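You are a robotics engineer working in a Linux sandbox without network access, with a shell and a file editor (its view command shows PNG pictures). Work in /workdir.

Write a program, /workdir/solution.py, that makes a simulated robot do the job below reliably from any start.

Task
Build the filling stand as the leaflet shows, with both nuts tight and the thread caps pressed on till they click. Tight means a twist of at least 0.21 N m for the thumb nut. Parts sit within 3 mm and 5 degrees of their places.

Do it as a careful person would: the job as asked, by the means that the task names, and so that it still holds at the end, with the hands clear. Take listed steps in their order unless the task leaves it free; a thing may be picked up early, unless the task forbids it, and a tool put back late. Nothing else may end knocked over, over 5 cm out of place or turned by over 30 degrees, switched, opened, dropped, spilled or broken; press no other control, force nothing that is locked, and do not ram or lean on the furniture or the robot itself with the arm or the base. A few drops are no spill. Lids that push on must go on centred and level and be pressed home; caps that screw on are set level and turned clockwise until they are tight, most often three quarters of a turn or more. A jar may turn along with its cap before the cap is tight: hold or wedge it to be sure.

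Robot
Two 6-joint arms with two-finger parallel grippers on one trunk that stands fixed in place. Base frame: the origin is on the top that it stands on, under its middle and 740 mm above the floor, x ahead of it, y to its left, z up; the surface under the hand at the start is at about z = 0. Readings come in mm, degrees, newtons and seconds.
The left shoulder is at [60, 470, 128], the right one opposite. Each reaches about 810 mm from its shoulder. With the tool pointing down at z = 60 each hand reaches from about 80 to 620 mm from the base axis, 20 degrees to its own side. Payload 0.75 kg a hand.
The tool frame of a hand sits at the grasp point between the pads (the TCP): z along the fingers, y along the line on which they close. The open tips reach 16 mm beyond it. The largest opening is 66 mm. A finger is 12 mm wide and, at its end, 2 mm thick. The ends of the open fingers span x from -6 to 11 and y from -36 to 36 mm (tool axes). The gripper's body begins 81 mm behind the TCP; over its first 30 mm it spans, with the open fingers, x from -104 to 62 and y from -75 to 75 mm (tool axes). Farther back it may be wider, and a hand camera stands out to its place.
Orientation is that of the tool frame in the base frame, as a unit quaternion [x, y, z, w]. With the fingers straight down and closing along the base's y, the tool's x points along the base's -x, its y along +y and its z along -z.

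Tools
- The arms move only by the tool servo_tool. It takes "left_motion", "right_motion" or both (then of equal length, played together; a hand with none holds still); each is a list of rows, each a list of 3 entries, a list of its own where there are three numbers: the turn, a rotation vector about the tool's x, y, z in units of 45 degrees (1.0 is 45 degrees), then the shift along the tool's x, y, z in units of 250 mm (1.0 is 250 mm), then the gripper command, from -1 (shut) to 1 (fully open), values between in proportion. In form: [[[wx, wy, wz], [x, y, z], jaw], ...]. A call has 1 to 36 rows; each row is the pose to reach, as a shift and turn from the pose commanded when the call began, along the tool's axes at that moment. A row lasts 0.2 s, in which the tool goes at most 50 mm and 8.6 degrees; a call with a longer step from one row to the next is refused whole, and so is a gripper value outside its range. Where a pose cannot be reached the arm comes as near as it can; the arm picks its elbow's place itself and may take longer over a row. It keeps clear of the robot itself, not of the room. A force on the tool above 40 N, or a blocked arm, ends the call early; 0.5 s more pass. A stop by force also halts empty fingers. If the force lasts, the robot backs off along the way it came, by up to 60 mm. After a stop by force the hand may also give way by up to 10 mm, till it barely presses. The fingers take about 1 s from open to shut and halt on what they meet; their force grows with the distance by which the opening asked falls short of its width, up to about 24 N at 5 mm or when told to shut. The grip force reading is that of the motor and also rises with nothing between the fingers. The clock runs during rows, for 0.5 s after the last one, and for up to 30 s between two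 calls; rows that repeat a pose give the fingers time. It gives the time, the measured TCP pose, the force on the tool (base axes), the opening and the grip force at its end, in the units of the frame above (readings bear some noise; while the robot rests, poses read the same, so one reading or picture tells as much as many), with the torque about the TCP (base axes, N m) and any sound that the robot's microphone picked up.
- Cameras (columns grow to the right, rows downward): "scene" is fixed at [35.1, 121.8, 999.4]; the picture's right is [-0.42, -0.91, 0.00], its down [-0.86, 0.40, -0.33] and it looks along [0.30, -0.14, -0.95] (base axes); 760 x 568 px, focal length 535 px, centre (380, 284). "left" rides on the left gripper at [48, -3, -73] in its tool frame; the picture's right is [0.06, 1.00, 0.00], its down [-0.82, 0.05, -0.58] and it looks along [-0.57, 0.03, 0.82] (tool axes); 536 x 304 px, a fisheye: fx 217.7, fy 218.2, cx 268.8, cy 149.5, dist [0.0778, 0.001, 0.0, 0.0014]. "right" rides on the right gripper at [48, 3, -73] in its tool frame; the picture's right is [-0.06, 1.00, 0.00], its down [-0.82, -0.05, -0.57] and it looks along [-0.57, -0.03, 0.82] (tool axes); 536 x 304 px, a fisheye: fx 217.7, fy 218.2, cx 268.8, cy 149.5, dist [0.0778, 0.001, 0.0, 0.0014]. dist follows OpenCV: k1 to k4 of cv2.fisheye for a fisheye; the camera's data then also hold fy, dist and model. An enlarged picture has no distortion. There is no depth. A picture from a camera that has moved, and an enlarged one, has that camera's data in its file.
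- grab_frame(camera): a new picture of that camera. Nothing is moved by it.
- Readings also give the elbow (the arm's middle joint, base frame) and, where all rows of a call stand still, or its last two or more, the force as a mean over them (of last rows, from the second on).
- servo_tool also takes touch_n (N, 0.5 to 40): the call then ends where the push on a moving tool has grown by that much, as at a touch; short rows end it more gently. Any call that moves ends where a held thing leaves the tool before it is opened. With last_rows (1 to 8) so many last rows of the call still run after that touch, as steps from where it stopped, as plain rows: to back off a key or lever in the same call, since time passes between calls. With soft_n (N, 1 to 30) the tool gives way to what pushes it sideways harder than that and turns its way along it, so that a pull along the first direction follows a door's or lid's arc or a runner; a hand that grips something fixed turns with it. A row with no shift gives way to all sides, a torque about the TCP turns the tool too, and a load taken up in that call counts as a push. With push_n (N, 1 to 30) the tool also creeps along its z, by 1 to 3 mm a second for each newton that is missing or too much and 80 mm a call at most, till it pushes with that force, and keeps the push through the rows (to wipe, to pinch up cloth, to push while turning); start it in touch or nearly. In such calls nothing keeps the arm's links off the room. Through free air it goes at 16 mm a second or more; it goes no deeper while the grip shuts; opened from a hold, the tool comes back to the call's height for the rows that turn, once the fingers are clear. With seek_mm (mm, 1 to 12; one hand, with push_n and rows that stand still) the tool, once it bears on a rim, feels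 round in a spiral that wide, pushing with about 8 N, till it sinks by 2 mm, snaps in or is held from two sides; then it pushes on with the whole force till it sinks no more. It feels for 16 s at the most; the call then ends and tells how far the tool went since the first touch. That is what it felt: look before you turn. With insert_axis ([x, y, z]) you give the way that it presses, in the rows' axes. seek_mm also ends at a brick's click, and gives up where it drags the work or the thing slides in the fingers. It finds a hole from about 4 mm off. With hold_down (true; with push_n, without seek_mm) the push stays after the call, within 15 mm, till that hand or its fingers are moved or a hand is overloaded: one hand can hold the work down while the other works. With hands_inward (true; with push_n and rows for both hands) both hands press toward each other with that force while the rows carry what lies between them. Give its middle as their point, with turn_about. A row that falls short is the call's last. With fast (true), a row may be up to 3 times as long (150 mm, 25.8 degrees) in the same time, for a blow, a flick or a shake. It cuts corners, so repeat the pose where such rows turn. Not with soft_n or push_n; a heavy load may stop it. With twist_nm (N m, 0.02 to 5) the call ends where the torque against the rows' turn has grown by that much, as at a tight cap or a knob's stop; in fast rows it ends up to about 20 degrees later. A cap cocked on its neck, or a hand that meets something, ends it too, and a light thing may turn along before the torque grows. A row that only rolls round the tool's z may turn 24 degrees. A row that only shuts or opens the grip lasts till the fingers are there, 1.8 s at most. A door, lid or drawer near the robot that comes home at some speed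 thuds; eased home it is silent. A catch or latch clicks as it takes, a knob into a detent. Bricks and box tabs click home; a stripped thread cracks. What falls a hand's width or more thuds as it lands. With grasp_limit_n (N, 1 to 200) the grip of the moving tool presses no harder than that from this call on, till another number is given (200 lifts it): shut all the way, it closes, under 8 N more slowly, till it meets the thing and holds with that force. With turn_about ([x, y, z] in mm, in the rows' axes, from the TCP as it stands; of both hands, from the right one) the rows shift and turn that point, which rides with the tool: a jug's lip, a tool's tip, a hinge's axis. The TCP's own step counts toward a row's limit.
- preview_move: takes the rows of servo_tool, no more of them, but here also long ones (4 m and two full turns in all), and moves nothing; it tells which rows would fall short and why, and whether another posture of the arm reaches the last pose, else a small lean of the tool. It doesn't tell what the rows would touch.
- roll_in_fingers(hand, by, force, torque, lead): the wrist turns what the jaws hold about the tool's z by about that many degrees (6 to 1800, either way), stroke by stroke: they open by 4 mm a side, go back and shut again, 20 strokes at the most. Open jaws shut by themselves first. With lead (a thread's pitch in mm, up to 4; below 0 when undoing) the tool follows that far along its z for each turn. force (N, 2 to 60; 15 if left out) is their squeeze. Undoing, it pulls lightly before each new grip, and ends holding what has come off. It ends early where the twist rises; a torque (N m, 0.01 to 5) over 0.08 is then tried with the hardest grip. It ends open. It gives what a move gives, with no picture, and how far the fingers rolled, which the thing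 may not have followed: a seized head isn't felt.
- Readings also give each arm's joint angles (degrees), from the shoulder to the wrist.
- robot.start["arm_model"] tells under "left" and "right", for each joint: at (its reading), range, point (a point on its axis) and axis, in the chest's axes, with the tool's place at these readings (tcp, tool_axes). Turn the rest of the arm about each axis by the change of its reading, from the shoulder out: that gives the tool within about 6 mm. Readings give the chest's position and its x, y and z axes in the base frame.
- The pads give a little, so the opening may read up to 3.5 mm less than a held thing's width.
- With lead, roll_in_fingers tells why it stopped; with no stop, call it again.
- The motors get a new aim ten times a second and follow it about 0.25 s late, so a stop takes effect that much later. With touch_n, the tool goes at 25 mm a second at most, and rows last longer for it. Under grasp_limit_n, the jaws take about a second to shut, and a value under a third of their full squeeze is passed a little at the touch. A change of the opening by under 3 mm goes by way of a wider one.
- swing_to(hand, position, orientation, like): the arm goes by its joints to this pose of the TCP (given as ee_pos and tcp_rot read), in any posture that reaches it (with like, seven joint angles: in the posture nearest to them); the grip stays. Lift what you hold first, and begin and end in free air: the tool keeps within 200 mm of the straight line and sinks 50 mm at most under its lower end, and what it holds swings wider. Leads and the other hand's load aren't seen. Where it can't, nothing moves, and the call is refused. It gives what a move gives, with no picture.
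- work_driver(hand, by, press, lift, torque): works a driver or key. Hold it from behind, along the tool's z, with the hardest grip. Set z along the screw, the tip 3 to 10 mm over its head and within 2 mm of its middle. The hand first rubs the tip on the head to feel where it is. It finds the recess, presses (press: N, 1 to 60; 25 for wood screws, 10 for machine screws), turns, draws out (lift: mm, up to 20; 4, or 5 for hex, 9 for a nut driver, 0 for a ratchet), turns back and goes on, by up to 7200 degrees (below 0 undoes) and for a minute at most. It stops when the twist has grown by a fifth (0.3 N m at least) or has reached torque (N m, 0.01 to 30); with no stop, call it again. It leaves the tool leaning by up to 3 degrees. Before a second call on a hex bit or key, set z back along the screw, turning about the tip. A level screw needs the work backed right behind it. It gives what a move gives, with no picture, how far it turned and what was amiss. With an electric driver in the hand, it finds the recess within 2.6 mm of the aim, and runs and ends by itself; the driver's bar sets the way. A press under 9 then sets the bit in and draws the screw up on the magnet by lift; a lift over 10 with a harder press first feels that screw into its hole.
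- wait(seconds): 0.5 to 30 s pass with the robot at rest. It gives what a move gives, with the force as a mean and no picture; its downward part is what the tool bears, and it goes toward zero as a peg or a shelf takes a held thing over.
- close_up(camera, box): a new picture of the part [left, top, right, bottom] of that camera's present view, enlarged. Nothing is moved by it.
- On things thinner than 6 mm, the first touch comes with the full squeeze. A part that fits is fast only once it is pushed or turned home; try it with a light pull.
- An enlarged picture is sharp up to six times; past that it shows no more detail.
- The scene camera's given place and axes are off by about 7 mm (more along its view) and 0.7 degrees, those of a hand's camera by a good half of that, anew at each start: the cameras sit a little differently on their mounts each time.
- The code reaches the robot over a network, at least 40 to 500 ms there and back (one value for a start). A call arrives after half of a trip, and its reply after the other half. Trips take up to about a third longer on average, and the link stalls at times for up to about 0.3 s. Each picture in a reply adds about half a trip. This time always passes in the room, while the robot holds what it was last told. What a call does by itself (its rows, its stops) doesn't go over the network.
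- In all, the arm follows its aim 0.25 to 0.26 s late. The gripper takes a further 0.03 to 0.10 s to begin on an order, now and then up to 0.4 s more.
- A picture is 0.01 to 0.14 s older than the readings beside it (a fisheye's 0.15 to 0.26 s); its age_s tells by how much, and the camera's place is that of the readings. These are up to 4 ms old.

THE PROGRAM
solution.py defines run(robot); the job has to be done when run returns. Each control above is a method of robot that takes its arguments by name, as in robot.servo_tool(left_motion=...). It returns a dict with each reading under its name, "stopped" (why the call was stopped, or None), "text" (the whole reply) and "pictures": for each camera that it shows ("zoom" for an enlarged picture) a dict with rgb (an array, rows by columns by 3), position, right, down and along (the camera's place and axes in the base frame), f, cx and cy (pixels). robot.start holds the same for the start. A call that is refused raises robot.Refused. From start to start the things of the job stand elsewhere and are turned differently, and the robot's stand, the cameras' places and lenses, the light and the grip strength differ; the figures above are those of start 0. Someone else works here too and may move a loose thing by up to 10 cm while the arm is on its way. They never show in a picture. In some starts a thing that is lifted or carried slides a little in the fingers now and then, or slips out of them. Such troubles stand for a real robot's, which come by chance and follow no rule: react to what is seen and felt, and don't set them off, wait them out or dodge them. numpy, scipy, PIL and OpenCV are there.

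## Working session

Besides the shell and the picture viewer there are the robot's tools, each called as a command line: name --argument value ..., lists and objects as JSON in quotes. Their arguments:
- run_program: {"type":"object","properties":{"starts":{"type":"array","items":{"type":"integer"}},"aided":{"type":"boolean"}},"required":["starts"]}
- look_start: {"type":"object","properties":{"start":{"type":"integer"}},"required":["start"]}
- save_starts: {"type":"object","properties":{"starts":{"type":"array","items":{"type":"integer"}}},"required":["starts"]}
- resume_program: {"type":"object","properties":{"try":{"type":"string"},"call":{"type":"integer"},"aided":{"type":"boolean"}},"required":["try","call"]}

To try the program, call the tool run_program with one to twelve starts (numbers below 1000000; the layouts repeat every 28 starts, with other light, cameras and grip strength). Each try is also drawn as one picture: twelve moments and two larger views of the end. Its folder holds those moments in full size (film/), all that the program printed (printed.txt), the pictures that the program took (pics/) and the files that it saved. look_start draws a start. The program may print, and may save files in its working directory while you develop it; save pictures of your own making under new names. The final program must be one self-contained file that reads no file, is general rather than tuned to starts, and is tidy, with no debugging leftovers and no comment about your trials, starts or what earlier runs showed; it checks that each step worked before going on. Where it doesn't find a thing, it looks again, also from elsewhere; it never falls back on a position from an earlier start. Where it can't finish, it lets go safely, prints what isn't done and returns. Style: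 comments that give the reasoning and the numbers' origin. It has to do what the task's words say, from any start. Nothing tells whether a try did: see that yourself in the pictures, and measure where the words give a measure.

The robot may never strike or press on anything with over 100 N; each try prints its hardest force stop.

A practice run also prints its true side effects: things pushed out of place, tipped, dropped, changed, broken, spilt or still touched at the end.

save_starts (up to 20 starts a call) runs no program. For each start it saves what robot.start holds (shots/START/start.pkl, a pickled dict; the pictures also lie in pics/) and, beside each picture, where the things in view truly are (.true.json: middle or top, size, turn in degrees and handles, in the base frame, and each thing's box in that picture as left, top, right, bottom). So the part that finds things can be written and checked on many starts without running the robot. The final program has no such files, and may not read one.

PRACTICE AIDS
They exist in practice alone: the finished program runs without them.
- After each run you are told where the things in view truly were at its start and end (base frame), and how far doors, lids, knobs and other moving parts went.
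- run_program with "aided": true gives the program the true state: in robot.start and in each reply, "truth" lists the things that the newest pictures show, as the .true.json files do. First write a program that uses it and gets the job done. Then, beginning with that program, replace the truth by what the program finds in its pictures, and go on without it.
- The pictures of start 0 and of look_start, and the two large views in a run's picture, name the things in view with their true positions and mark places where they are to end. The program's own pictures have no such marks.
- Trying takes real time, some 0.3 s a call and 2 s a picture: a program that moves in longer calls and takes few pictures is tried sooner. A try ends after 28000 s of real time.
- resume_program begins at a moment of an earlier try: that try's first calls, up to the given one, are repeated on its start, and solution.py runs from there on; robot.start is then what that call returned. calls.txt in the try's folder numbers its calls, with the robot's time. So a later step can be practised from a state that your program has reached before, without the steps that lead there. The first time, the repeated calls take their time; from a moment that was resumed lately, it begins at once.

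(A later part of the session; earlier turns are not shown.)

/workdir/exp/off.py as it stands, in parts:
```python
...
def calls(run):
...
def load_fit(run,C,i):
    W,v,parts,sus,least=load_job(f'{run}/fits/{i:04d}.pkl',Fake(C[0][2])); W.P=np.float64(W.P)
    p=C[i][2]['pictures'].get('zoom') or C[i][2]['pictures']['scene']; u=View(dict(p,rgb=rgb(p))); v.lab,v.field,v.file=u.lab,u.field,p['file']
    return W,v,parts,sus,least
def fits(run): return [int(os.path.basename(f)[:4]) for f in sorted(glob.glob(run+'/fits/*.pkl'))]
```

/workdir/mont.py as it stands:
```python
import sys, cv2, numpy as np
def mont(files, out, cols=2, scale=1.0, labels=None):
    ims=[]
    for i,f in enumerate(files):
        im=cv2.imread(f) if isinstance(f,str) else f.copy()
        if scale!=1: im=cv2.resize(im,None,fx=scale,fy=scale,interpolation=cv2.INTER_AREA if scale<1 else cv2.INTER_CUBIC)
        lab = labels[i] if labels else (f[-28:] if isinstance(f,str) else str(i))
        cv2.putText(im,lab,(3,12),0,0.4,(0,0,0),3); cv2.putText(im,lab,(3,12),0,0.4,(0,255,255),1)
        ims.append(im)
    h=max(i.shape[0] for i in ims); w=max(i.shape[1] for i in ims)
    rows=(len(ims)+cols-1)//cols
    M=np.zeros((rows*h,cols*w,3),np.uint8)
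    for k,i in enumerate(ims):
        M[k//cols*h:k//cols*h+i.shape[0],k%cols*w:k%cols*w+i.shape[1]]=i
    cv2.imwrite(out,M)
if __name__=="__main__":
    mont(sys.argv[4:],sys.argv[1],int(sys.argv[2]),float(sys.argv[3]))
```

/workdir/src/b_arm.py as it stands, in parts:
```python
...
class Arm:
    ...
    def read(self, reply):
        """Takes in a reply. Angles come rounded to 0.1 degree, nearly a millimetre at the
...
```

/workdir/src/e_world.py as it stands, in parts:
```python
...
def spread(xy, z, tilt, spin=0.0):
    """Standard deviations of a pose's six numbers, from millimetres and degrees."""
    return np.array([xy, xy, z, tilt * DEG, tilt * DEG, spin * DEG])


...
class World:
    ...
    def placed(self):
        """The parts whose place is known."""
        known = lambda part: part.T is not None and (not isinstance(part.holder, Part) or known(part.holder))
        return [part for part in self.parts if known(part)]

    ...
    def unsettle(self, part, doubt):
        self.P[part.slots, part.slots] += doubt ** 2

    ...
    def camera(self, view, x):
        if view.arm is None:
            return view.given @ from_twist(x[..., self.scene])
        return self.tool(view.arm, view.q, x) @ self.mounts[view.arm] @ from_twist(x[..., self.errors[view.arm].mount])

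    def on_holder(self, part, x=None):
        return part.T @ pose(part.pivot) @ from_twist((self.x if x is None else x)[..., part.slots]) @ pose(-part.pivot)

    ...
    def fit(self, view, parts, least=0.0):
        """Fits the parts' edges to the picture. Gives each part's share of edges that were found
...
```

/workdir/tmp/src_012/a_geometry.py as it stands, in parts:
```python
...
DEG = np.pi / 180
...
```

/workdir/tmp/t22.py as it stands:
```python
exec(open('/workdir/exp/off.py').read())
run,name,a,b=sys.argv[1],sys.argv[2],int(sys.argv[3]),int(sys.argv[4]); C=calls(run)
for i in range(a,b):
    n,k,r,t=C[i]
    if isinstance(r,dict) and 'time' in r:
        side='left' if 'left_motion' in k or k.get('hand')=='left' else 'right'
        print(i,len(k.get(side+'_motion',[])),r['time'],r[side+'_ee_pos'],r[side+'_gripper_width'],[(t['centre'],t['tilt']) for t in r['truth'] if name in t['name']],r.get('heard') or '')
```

View /workdir/tmp/m.png

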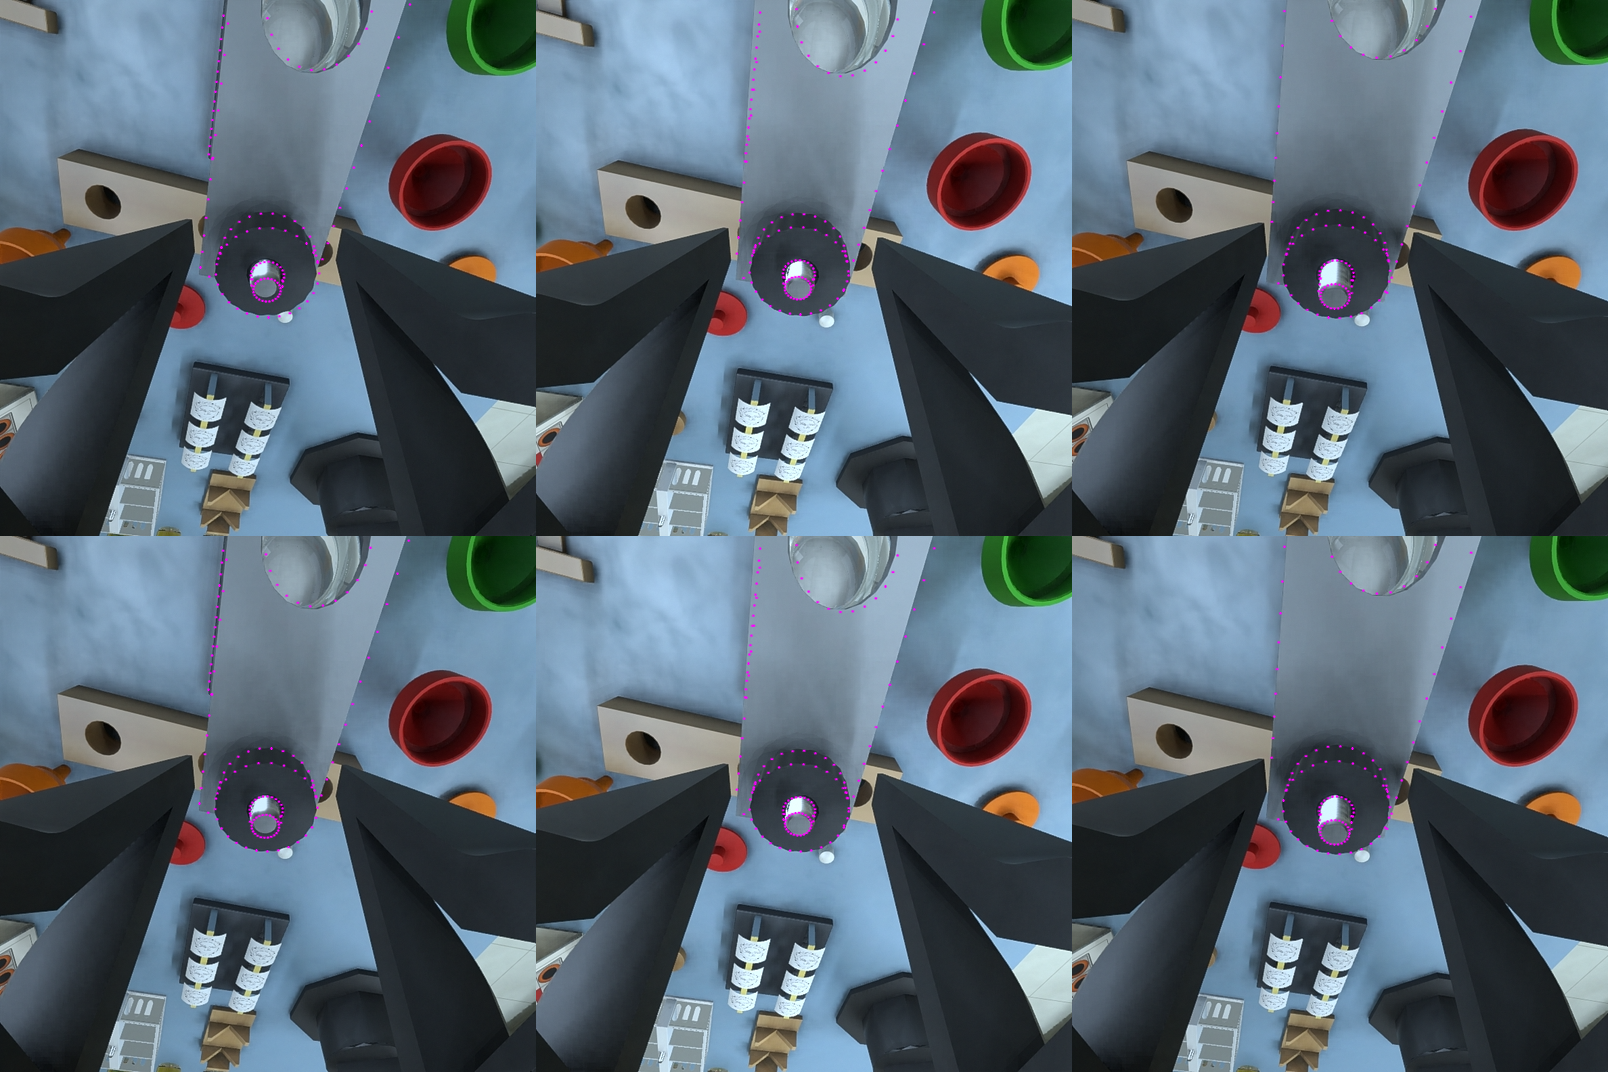

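```bash
cd /workdir; export OMP_NUM_THREADS=1; cat > tmp/t23.py <<'E'
exec(open('/workdir/exp/off.py').read())
run='runs/014_start2'; C=calls(run); ims=[]
for i in (294,302,310,326):
    p=C[i][2]['pictures']['zoom']; print(i,C[i][1],p['f'],p['cx'],p['cy'],np.round(p['position'],1),np.round(p['right'],3),np.round(p['along'],3))
    ims.append(cv2.resize(cv2.imread(p['file'])[0:150,170:440],None,fx=2.4,fy=2.4,interpolation=cv2.INTER_CUBIC))
cv2.imwrite('tmp/m.png',np.vstack([np.hstack(ims[:2]),np.hstack(ims[2:])]))
E
rm -f tmp/m.png; python3 tmp/t23.py
```

```text
294 {'camera': 'left', 'box': [118, 110, 418, 150]} 337.8 269.7 302.7 [334.2 -17.5 294.9] [-0.97 -0.24  0.05] [-0.18  0.53 -0.83]
302 {'camera': 'left', 'box': [118, 105, 418, 145]} 336.9 269.7 311.1 [332.9 -17.2 298.4] [-0.97 -0.24  0.05] [-0.17  0.53 -0.83]
310 {'camera': 'left', 'box': [118, 105, 418, 145]} 336.9 269.7 311.1 [331.7 -16.3 292.2] [-0.97 -0.24  0.05] [-0.18  0.54 -0.82]
326 {'camera': 'left', 'box': [118, 108, 418, 148]} 337.4 269.7 306.1 [332.4 -15.7 288.3] [-0.97 -0.24  0.04] [-0.17  0.53 -0.83]
```

View /workdir/tmp/m.png

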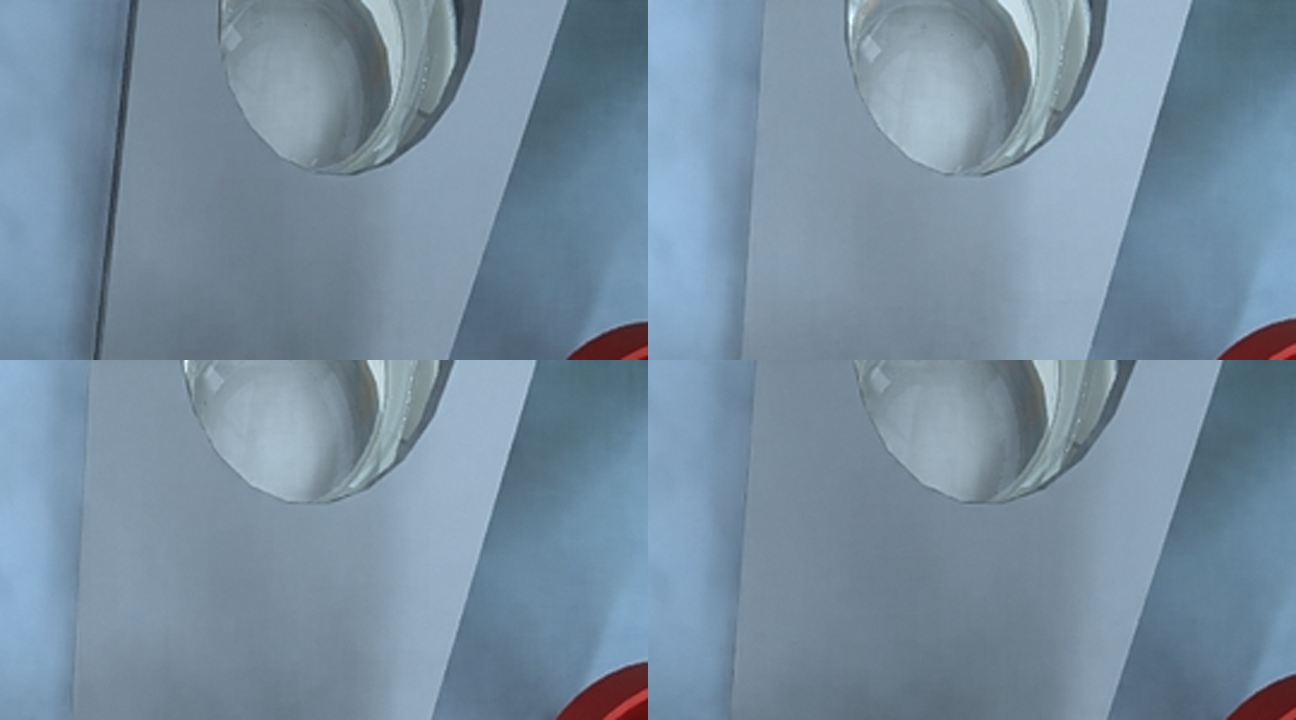

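```bash
cd /workdir; export OMP_NUM_THREADS=1; cat > tmp/t24.py <<'E'
exec(open('/workdir/exp/off.py').read())
run=sys.argv[1]; C=calls(run); F=[i for i in fits(run) if int(sys.argv[2])<=i<=int(sys.argv[3]) and C[i][1]['camera']!='scene']
W0=load_fit(run,C,F[0])[0]
for i in F:
    W,v,parts,sus,least=load_fit(run,C,i)
    if len(W.x)==len(W0.x):
        keep=parts[0].slots; x=W0.x.copy(); x[keep]=W.x[keep]; W.x=x
    sl=W.errors[v.arm].drift; W.P*=0.01; W.P[sl,sl]=(np.array([.3,.3,.3,1,1,1.5])*DEG)**2; W.unsettle(parts[0],spread(.3,2,0)); W.drifted_at[v.arm]=v.q
    more=parts+[p for p in W.placed() if p.kind in('funnel','lid','strainer') and p not in parts]
    x0,P0=W.x.copy(),W.P.copy(); T0=W.camera(v,x0); best=None
    for rep in range(3):
        W.x,W.P=x0.copy(),P0.copy(); sh=W.fit(v,more)
        if best is None or np.nansum(sh)>best[0]: best=np.nansum(sh),sh,W.x.copy()
    T=W.camera(v,best[2]); print(i,(v.q/DEG).round(1),'d',((best[2]-x0)[sl]/DEG).round(2),'cam',(T-T0)[:3,3].round(1),np.round(best[1][np.isfinite(best[1])]*100),'nut',W.on_holder(parts[0],best[2])[2,3].round(1))
E
python3 tmp/t24.py runs/014_start2 280 360;  python3 tmp/t24.py runs/014_start11 250 420
```

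```text
284 [-58.8  36.1  21.7  -2.2 112.8  -1.9] d [ 0.   -0.03  0.31 -0.01 -0.09 -0.04] cam [ 0.1 -0.2 -1.1] [91. 81. 92. 94. 97. 88. 84. 73. 88.] nut 199.2
286 [ -58.4   32.7   38.2   -3.4  105.9 -159.9] d [-0.02 -0.1   0.42  0.17 -0.23 -0.04] cam [ 0.2  0.2 -1.3] [85. 81. 83. 88. 86. 83. 94. 71. 60.] nut 198.2
294 [ -58.5   35.8   37.9   -3.6  105.7 -159.9] d [-0.08 -0.04  0.19  0.12 -0.19  0.3 ] cam [-0.6 -0.4 -0.5] [86. 68. 90. 80. 86. 80. 85. 57.] nut 197.3
302 [ -58.6   35.9   37.    -3.4  106.5 -159.9] d [-0.09 -0.01  0.57  0.27 -0.31  2.05] cam [-1.7 -0.7 -3. ] [91. 35. 92. 86. 92. 92. 68. 64.] nut 196.5
310 [ -58.7   35.7   38.5   -3.3  106.3 -160.1] d [-0.08 -0.05  0.32  0.26 -0.25  2.03] cam [-1.6 -0.6 -1.2] [82. 36. 87. 83. 87. 82. 72. 64.] nut 195.5
318 [ -58.7   34.3   41.3   -3.   104.2 -159.6] d [-0.08 -0.08  0.34  0.25 -0.24  1.93] cam [-1.7 -0.4 -1.1] [85. 46. 92. 82. 87. 87. 73. 65.] nut 194.3
326 [ -58.7   34.4   41.7   -3.   103.5 -160. ] d [-0.11 -0.13  0.53  0.27 -0.4   1.29] cam [-1.4 -0.5 -1.6] [81. 50. 96. 65. 84. 85. 61. 63.] nut 193.9
337 [ -58.8   33.    44.    -3.2  101.2 -159.6] d [-0.1  -0.05  0.2   0.24 -0.18  0.16] cam [-0.5 -0.3 -0.6] [85. 54. 86. 84. 92. 34. 60.] nut 193.0
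345 [ -58.7   32.2   45.7   -2.8  100.6 -159.8] d [-0.09 -0.16  0.36  0.44 -0.28  2.33] cam [-1.8 -0.1 -0.5] [82. 58. 91. 85. 87. 36. 53. 67.] nut 192.2
358 [ -58.4   30.7   47.7   -4.1   98.4 -159.6] d [-0.07 -0.07  0.23  0.34 -0.19  0.92] cam [-0.7 -0.1 -0.7] [79. 51. 92. 85. 90. 33. 61.] nut 191.5
250 [ -63.9   28.    51.    -1.1   99.3 -159.6] d [-0.   -0.14  0.36  0.04 -0.31  0.46] cam [-0.4  0.1 -0.6] [ 82.  85.  92. 100.  89.  78.  76.] nut 196.1
257 [ -63.9   28.1   51.7   -1.    98.8 -159.8] d [ 0.02 -0.17  0.19  0.06 -0.21  0.1 ] cam [0.1 0.4 0.6] [ 84.  84.  86. 100.  92.  78.  75.] nut 195.2
266 [ -63.9   27.7   52.8   -1.3   98.  -159.6] d [-0.   -0.17  0.4   0.02 -0.36  0.66] cam [-0.6  0.2 -0.6] [ 81.  85.  93. 100.  89.  76.  74.] nut 194.3
275 [ -64.    27.6   52.9   -0.9   97.8 -159.9] d [ 0.01 -0.14  0.37  0.05 -0.35  0.92] cam [-0.6  0.1 -0.6] [ 77.  80.  93. 100.  89.  76.  74.] nut 193.3
283 [ -64.    26.8   53.4   -0.9   96.5 -159.5] d [ 0.01 -0.19  0.43  0.05 -0.35  0.48] cam [-0.3  0.4 -0.5] [83. 78. 89. 91. 89. 78. 75.] nut 192.3
291 [ -63.5   26.6   54.6   -2.    96.2 -159.7] d [-0.02  0.46 -0.24 -0.    0.16  0.57] cam [-0.  -1.3 -2.9] [65. 71. 22. 78. 83. 74.] nut 193.2
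300 [ -64.3   26.2   54.6   -3.4   95.  -157.7] d [ 0.34 -0.26  0.47 -0.28 -0.23  0.3 ] cam [ 1.7  1.8 -0.1] [21. 13. 31. 98. 35. 75.] nut 191.2
324 [ -70.2   28.5   53.9   18.7   99.6 -160. ] d [-1.11 -0.46 -0.24  0.66 -0.25 -2.55] cam [-6.4 -3.1  6.7] [25. 16.  9. 25. 23.  1. 69.  4.] nut 193.7
333 [ -70.2   26.4   54.7   22.3  101.1 -156.8] d [ 0.76  0.23 -0.64 -0.58  0.06  0.37] cam [5.3 1.  1.1] [15. 27. 13. 23. 75. 75.] nut 193.1Traceback (most recent call last):
  File "/workdir/tmp/t24.py", line 8, in <module>
    sl=W.errors[v.arm].drift; W.P*=0.01; W.P[sl,sl]=(np.array([.3,.3,.3,1,1,1.5])*DEG)**2; W.unsettle(parts[0],spread(.3,2,0)); W.drifted_at[v.arm]=v.q
       ~~~~~~~~^^^^^^^
KeyError: None
```

```bash
cd /workdir; export OMP_NUM_THREADS=1; awk '/PICK cap/{f=1} f' runs/014_start3/trace.txt | cut -c1-200 | head -24; echo; awk '/PICK funnel/{f=1} f' runs/014_start6/trace.txt | grep -v "settle\|grip\|  sink" | cut -c1-200 | head -50; for s in 7 11; do grep -E "SURVEY|PLACED nut|TROUBLE|TIGHT" runs/014_start$s/trace.txt | cut -c1-140 | tail -14; done
```

```text
 676 PICK cap [ 222. -227.   -1.] right cost 6.7 lean 10 to [ 475. -176.  212.]
 679    fit cap loose hand c88 moved [-0.5  0.1  0.3 -0.1 -0.   0. ]
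 681    settle [ 0.1 -1.5  1.3] -> [-0.4 -0.1  1.8] 1
 682    grip 14.7
 685    fit cap held hand c72 b75 t85 r95 n10 moved [-0.4  0.1  0.6  0.1  0.8 -0. ] [ 0.2 -1.6 -0.   0.  -0.  -0.2]
 693    settle [0.  1.5 6. ] -> [-1.  -0.8  5.6] 7
 702    sink 9.6 -> 0.1 rel [-0.9  0.4  6.1] 9
 708    !! None snap w 14.7
 708    sink 8.1 -> 1.9 rel [-1.6 -0.2 -0.1] 6
 711    fit cap seated hand c91 b86 t67 r88 n16 moved [-0.7  1.   0.  -0.3 -0.2  0. ]
 711 PLACED cap seated True sure True fast True [0. 0. 0. 0. 0. 0.]
 711 PICK cap [ 170. -366.   -1.] right cost 4.2 lean 20 to [315.  24. 211.]
 713    fit cap loose hand c87 moved [-1.   0.3  0.5 -0.  -0.   0. ]
 730    settle [ 2.   0.6 42.3] -> [  4.5  27.9 247.8] 16
 731    grip 0.1
 732 TROUBLE the fingers met 0 mm instead of the cap
 767    fit base loose scene b57 t90 r72 s62 s93 c91 n67 n18 moved [-0.2  1.2  0.   0.  -0.  -0.2]
 767    fit base loose scene b59 t92 r72 s75 s92 c95 n67 n18 moved [-0.   0.1  0.   0.  -0.   0. ]
 767 SURVEY 22 missing [] cpu 12 [ 52. 136.  32.] []
 767 PICK cap [ 170. -366.   -0.] right cost 3.8 lean 20 to [316.  26. 211.]
 770    fit cap loose hand c88 moved [-1.   0.4  0.4 -0.  -0.  -0. ]
 781 TROUBLE the right arm was stopped: refused: row 1 steps farther than a row can; nothing moved
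 782 PICK cap [ 169. -366.    0.] right cost 3.6 lean 20 to [316.  26. 211.]
 784    fit cap loose hand c92 moved [ 0.3 -0.4  0.  -0.  -0.1 -0. ]

 783 PICK funnel [471.  53.   3.] left cost 15.9 lean 70 to [ 244. -120.  161.]
 786    fit funnel loose hand f82 moved [-1.4  0.5 -0.   0.1 -0.  -0. ]
 805 TROUBLE the fingers met 0 mm instead of the funnel
 843    fit base loose scene b63 t68 r78 c80 c84 n63 n69 moved [ 0.  0.  0.  0.  0. -0.]
 843    fit base loose scene b63 t68 r78 c80 c87 n62 n69 moved [ 0.  0.  0.  0.  0. -0.]
 843 SURVEY 22 missing [] cpu 16 [ 54. 137.  32.] [('funnel', [255.0, 64.0, 2.0, -1.0, -1.0, 0.0]), ('funnel', [463.0, 27.0, 2.0, 12.0, 67.0, -17.0])]
 843 PICK funnel [463.  27.   2.] right cost 19.4 lean 80 to [ 245. -120.  161.]
 846    fit funnel loose hand f53 moved [-0.2 -1.   0.   0.  -0.   0. ]
 851    fit funnel held hand f76 moved [ 0.8  0.6 -0.9  0.4 -1.4  0. ]
 863    fit funnel seated hand f76 r96 moved [-0.8  0.8 -0.6 -0.5  0.1  0. ]
 863 PLACED funnel seated True sure True fast False [-0.8  0.8 -0.6 -0.5  0.1  0. ]
 863 PICK funnel [258. 142.   1.] right cost 2.1 lean 30 to [259. -54. 161.]
 865    fit funnel loose hand f72 moved [-0.1  0.8 -0.4  0.3  0.  -0. ]
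 873    fit funnel held hand f79 b100 r89 f100 moved [-0.8  0.8 -1.2  0.4  0.2 -0. ]
 884    fit funnel seated hand f78 b62 t82 r75 f100 c88 n75 moved [-0.1  0.2 -0.5 -0.1  0.   0. ]
 884 PLACED funnel seated True sure True fast False [-0.1  0.2 -0.5 -0.1  0.   0. ]
 884 PICK funnel [255.  64.   2.] right cost 3.4 lean 20 to [ 230. -187.  161.]
 886    fit funnel loose hand f99 moved [-0.6 -1.  -0.3  0.   0.  -0. ]
 893 TROUBLE the right arm finds no free way
 894 TROUBLE the right arm finds no free way
 914    fit base loose scene b64 t67 r66 f73 f73 c80 c84 n53 n71 moved [ 0.  0.  0.  0.  0. -0.]
 914    fit base loose scene b64 t67 r66 f73 f73 c80 c84 n53 n71 moved [ 0.  0.  0.  0.  0. -0.]
 914 SURVEY 22 missing [] cpu 5 [ 54. 137.  32.] [('funnel', [248.0, -535.0, 258.0, -3.0, -21.0, -10.0])]
 918    fit funnel held hand f98 moved [ 0.6  0.4 -0.5  0.1  1.  -0. ]
 928    fit funnel loose hand f87 moved [ 1.3  0.2 -0.2 -0.   0.   0. ]
 928 PLACED funnel seated False sure True fast False [ 1.3  0.2 -0.2 -0.   0.   0. ]
 928 PICK funnel [161. 160.  -0.] right cost 1.1 lean 20 to [ 230. -187.  161.]
 930    fit funnel loose hand f80 moved [ 0.3  0.1 -0.3  0.2  0.   0. ]
 936    fit funnel held hand f83 b84 t63 r85 f86 f72 c9 moved [-1.1  0.1 -0.3 -0.2  0.4 -0. ]
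 952    fit funnel seated hand f91 b93 t54 r91 f81 f93 c92 c47 n81 moved [-2.9  1.7 -1.1  0.6  1.6 -0. ]
 952 PLACED funnel seated False sure True fast False [-2.9  1.7 -1.1  0.6  1.6 -0. ]
 952 PICK funnel [ 232. -184.  160.] right cost 0.0 lean 0 to [ 230. -187.  161.]
 954    fit funnel seated hand f86 b84 t24 r87 f91 f95 c89 c60 n92 moved [ 0.1  0.   0.  -0.1 -0.1 -0. ]
 960    fit funnel held hand f85 b87 t75 r96 f92 f89 c89 c71 n94 moved [ 0.1  0.6  0.1  0.2 -0.2 -0. ]
 979    fit funnel seated hand f89 b79 t51 r82 f91 f96 c92 c73 n79 moved [-0.3  0.4 -0.3 -0.2  0.2  0. ]
 979 PLACED funnel seated True sure True fast False [-0.3  0.4 -0.3 -0.2  0.2  0. ]
 979 PICK strainer [ 458. -366.    4.] right cost 0.0 lean 0 to [ 230. -187.  219.]
 981    fit strainer loose hand s94 moved [ 1.9  0.3 -1.5  0.1  0.1 -0. ]
 987    fit strainer held hand s95 b92 t23 r95 f88 f73 f100 c95 n81 moved [-0.2  0.3 -0.8  0.1  0.9  0. ]
1003    fit strainer seated hand s98 b85 t45 r88 f91 f93 f100 c86 n96 moved [-0.6  0.8  0.4 -0.3  0.   0. ]
1003 PLACED strainer seated True sure True fast False [0. 0. 0. 0. 0. 0.]
1003 PICK strainer [ 134. -267.    4.] right cost 0.1 lean 0 to [260. -54. 218.]
1005    fit strainer loose hand s88 moved [ 0.8  0.5 -0.9 -0.   0.  -0. ]
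1010    fit strainer held hand s93 b90 t1 r77 f72 f98 moved [ 0.9  0.4 -0.6  0.2 -0.5 -0. ]
1021    fit strainer seated hand s97 b80 t0 r82 f74 f92 c98 n72 moved [ 0.9  0.9  0.2 -0.2  0.5  0. ]
1021 PLACED strainer seated True sure True fast False [0. 0. 0. 0. 0. 0.]
1021 PICK strainer [ 559. -527.   -1.] right cost 1.2 lean 10 to [ 245. -120.  218.]
1023    fit strainer loose hand s99 moved [-0.6  0.3  0.4  0.1  0.  -0. ]
1029    fit strainer held hand s83 b95 r69 f76 f85 f85 s81 s96 c79 n63 moved [-0.1  0.4 -1.4  0.4 -2.  -0. ]
1045    fit strainer seated hand s98 b74 r83 f92 f86 f96 s95 s96 c98 n65 moved [ 0.3  0.4  0.7 -0.3  0.1  0. ]
 656 TIGHTEN [298.  -8. 191.]
 670 TROUBLE the nut is not on its stud
 706 SURVEY 22 missing [] cpu 14 [ 53. 136.  32.] [('base', [248.0, -123.0, 0.0, -0.0, 0.0, -101.0]), ('tray', [248.0, -124.0, 15.0, 0.0, -0
 727 PLACED nut seated True sure True fast False [ 0.1  0.3 -0.2 -0.1  0.   0. ]
 727 TIGHTEN [ 225. -249.  199.]
 814 TROUBLE the stand is not where it was
 850 SURVEY 22 missing [] cpu 9 [ 53. 136.  32.] [('base', [256.0, -116.0, 0.0, -0.0, 0.0, -99.0]), ('tray', [256.0, -116.0, 15.0, 0.0, -0.0
 934 SURVEY 22 missing [] cpu 14 [ 53. 136.  32.] []
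 934 TROUBLE no hand finds a way to bring a cap to its place
 934 TROUBLE no hand finds a way to bring a cap to its place
 968 SURVEY 22 missing [] cpu 9 [ 53. 136.  32.] []
 968 TROUBLE no hand finds a way to bring a cap to its place
1002 SURVEY 22 missing [] cpu 11 [ 53. 136.  32.] []
1002 TROUBLE no hand finds a way to bring a cap to its place
 223 TIGHTEN [279.  21. 199.]
 334 TROUBLE the stand is not where it was
 372 SURVEY 22 missing [] cpu 15 [ 54. 137.  31.] [('funnel', [350.0, 109.0, 1.0, 0.0, 0.0, 0.0]), ('spacer', [265.0, 30.0, 134.0, -0.0, 0.0
 372 TIGHTEN [265.  30. 193.]
 456 TIGHT
 482 PLACED nut seated True sure True fast False [-0.4  0.3  0.1 -0.1  0.   0. ]
 482 TIGHTEN [ 320. -211.  199.]
 641 TROUBLE the nut does not get tight
 691 TROUBLE no hand finds a way to bring a cap to its place
 691 TROUBLE no hand finds a way to bring a cap to its place
 725 SURVEY 22 missing [] cpu 12 [ 54. 137.  31.] []
 725 TROUBLE no hand finds a way to bring a cap to its place
 759 SURVEY 22 missing [] cpu 11 [ 54. 137.  31.] []
 759 TROUBLE no hand finds a way to bring a cap to its place
```

```bash
cd /workdir; export OMP_NUM_THREADS=1; awk '$1>=317 && $1<=325 || $1>=360 && $1<=368 || $1>=403 && $1<=449' runs/014_start7/trace.txt | cut -c1-150;  python3 tmp/t22.py runs/014_start7 rail 318 325; python3 tmp/t22.py runs/014_start7 rail 404 412; python3 tmp/t22.py runs/014_start3 xx 711 719;  awk '$1>=783 && $1<=805' runs/014_start6/trace.txt | cut -c1-150; python3 tmp/t22.py runs/014_start6 funnel 785 794 | cut -c1-150
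```

```text
 317    fit spacer seated hand s82 b92 t87 moved [-0.4  0.5  0.1 -0.   0.   0. ]
 317 PLACED spacer seated True sure True fast False [0. 0. 0. 0. 0. 0.]
 317 PICK rail [ 505. -110.   14.] right cost 14.4 lean 10 to [ 309. -136.  184.]
 319    fit rail loose hand r93 moved [-0.2  0.  -0.  -0.  -0.  -0. ]
 321    settle [-2.1  0.1  1. ] -> [ 0.4 -0.6  1.3] 1
 322    grip 39.2
 323    !! stopped in row 8 (right hand): the held thing left the tool; the commanded pose is now the measured one None w 0.2
 324 TROUBLE the rail has slipped out of the fingers
 360    fit base loose scene b72 t94 s83 s78 moved [ 0. -0. -0. -0. -0.  0.]
 360    fit base loose scene b72 t94 s81 s77 moved [ 0. -0. -0. -0. -0.  0.]
 360 SURVEY 22 missing [] cpu 12 [ 53. 136.  32.] [('rail', [505.0, -112.0, 14.0, 0.0, 0.0, -89.0])]
 360 PICK rail [ 505. -112.   14.] right cost 14.2 lean 10 to [ 309. -136.  184.]
 363    fit rail loose hand r92 moved [ 0.2 -0.   0.   0.   0.   0. ]
 364    settle [-0.4 -0.  -1. ] -> [-0.4 -0.  -1. ] 0
 365    grip 39.4
 366    !! stopped in row 8 (right hand): the held thing left the tool; the commanded pose is now the measured one None w 0.0
 367 TROUBLE the rail has slipped out of the fingers
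 403    fit base loose scene b72 t94 s81 s77 moved [ 0. -0. -0. -0. -0.  0.]
 403    fit base loose scene b72 t94 s80 s77 moved [ 0. -0. -0. -0. -0.  0.]
 403 SURVEY 22 missing [] cpu 10 [ 53. 136.  32.] [('rail', [505.0, -112.0, 14.0, 0.0, 0.0, -90.0])]
 403 PICK rail [ 505. -112.   14.] right cost 14.2 lean 10 to [ 309. -136.  184.]
 406    fit rail loose hand r93 moved [-0.2 -0.  -0.  -0.   0.   0. ]
 409    settle [ 0.3 -0.4  3.7] -> [ 0.3 -0.3 -1.5] 2
 410    grip 39.6
 413    fit rail held hand r88 moved [ 0.9 -0.5  0.2  0.1 -0.   0. ]
 414    fit rail held scene r95 b75 t81 s85 s89 moved [-0.   0.  -0.  -0.2 -0.  -0. ]
 421    settle [-0.8  0.1  0.9] -> [-0.7 -0.8  4.3] 6
 427    sink 8.3 -> 4.2 rel [ 0.5  0.2 38.2] 6
 429    fit rail held hand r89 moved [ 0.1 -0.  -0.   0.3 -0.   0.1]
 430    fit rail held scene r96 b77 t84 s84 s90 moved [-0.1  0.   0.  -0.3 -0.  -0. ]
 431    settle [-0.1 -0.2  2.3] -> [-0.1 -0.2  2.3] 0
 436    sink 6.3 -> -0.2 rel [-0.5  0.3 33.8] 5
 445    sink 9.0 -> 1.1 rel [-2.2 -0.1  1.4] 8
 448    fit rail seated hand r93 b74 moved [-0.7  0.2  0.2  0.   0.  -0. ]
 449    fit rail seated scene r89 b71 t83 s94 s100 moved [-0.1  0.3  0.3  0.  -0.   0. ]
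 449 PLACED rail seated True sure True fast False [0. 0. 0. 0. 0. 0.]
 449 PICK nut [ 180. -114.    0.] right cost 1.1 lean 10 to [309.  -8. 199.]
318 28 633.6 [507.7, -118.4, 73.5] 53.8 [([509.0, -115.0, 18.0], 0)] 
320 8 636.5 [508.6, -116.5, 28.3] 53.8 [([509.0, -115.0, 18.0], 0)] 
321 2 637.6 [511.0, -117.1, 28.6] 53.8 [([509.0, -115.0, 18.0], 0)] 
322 1 639.4 [509.8, -117.4, 28.8] 39.2 [([509.0, -115.0, 18.0], 0)] 
323 8 642.1 [509.4, -116.8, 90.7] 0.2 [([509.0, -117.0, 18.0], 0)] 
324 0 643.0 [509.5, -116.8, 90.7] 0.2 [([509.0, -117.0, 18.0], 0)] 
404 32 852.2 [232.2, 525.1, 325.5] 66.1 [([509.0, -118.0, 18.0], 0)] 
405 28 858.7 [509.6, -120.6, 69.3] 53.8 [([509.0, -118.0, 18.0], 0)] 
407 8 861.5 [510.7, -119.4, 31.0] 53.8 [([509.0, -118.0, 18.0], 0)] 
408 2 862.8 [510.8, -119.0, 23.1] 53.8 [([509.0, -118.0, 18.0], 0)] 
409 2 864.0 [510.8, -119.3, 25.8] 53.8 [([509.0, -118.0, 18.0], 0)] 
410 1 865.3 [510.7, -119.0, 26.0] 39.6 [([510.0, -117.0, 18.0], 0)] 
411 8 867.7 [510.8, -119.5, 81.9] 39.6 [([509.0, -118.0, 74.0], 1)] 
712 26 1382.6 [175.0, -375.0, 61.8] 30.0 [] 
714 10 1383.8 [173.9, -375.5, 59.8] 30.0 [] 
715 2 1384.7 [174.4, -374.5, 90.4] 30.0 [] 
716 2 1385.7 [178.1, -373.2, 120.1] 30.0 [] 
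717 2 1386.7 [183.9, -372.4, 148.5] 30.0 [] 
718 2 1387.6 [179.9, -372.4, 182.6] 30.0 [] 
 783    fit cap seated hand c92 b76 r94 n87 moved [ 0.3 -0.   0.1 -0.1  0.3  0. ]
 783 PLACED cap seated True sure True fast True [0. 0. 0. 0. 0. 0.]
 783 PICK funnel [471.  53.   3.] left cost 15.9 lean 70 to [ 244. -120.  161.]
 786    fit funnel loose hand f82 moved [-1.4  0.5 -0.   0.1 -0.  -0. ]
 803    settle [ 2.4  2.6 -4.2] -> [4.5 3.3 8.8] 16
 804    grip 0.2
 805 TROUBLE the fingers met 0 mm instead of the funnel
785 25 1498.1 [538.0, 56.0, 79.3] 66.2 [([257.0, 138.0, 39.0], 0), ([242.0, -125.0, 188.0], 0), ([504.0, 47.0, 21.0], 64), ([260.0, 59.0, 41.0], 0), (
787 8 1500.8 [534.9, 56.8, 32.5] 66.2 [([257.0, 138.0, 39.0], 0), ([242.0, -125.0, 188.0], 0), ([504.0, 47.0, 21.0], 64), ([260.0, 59.0, 41.0], 0), ([
788 2 1501.8 [537.0, 57.8, 36.9] 66.2 [([257.0, 138.0, 39.0], 0), ([242.0, -125.0, 188.0], 0), ([504.0, 47.0, 21.0], 64), ([260.0, 59.0, 41.0], 0), ([
789 2 1502.8 [539.0, 56.8, 44.8] 66.2 [([257.0, 138.0, 39.0], 0), ([242.0, -125.0, 188.0], 0), ([504.0, 47.0, 21.0], 64), ([260.0, 59.0, 41.0], 0), ([
790 2 1503.8 [535.2, 58.7, 31.8] 66.2 [([257.0, 138.0, 39.0], 0), ([242.0, -125.0, 188.0], 0), ([504.0, 48.0, 21.0], 65), ([260.0, 59.0, 41.0], 0), ([
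791 2 1504.7 [538.4, 57.9, 41.4] 66.2 [([257.0, 138.0, 39.0], 0), ([242.0, -125.0, 188.0], 0), ([504.0, 48.0, 21.0], 65), ([260.0, 59.0, 41.0], 0), ([
792 2 1505.7 [536.6, 58.9, 36.6] 66.2 [([257.0, 138.0, 39.0], 0), ([242.0, -125.0, 188.0], 0), ([504.0, 48.0, 21.0], 65), ([260.0, 59.0, 41.0], 0), ([
793 2 1506.7 [537.0, 57.7, 42.9] 66.2 [([257.0, 138.0, 39.0], 0), ([242.0, -125.0, 188.0], 0), ([504.0, 48.0, 21.0], 65), ([260.0, 59.0, 41.0], 0), ([
```

```bash
cd /workdir; wc -l src/*; cat build.sh; ls runs | tail -20; df -h /workdir | tail -1
```

```text
   82 src/a_geometry.py
  183 src/b_arm.py
  160 src/c_shapes.py
   70 src/d_view.py
  283 src/e_world.py
  243 src/f_find.py
  246 src/g_plan.py
  266 src/h_hands.py
  207 src/i_job.py
 1740 total
#!/bin/bash
# ./build.sh LIMIT [extra files]: dev build; ./build.sh final: the plain program
cd /workdir
if [ "$1" = final ]; then cat src/*.py > solution.py; else L=$1; shift; (cat src/*.py "$@"; echo "DOG_LIMIT=$L"; cat exp/dog.py) > solution.py; fi
python3 -m py_compile solution.py && wc -l solution.py
012_start4
012_start6
012_start7
012_start8
013_start0
013_start1
013_start11
013_start2
013_start3
013_start4
013_start6
013_start7
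014_start0
014_start1
014_start11
014_start2
014_start3
014_start4
014_start6
014_start7
/dev/vda        252G  3.9G   78G   5% /
```

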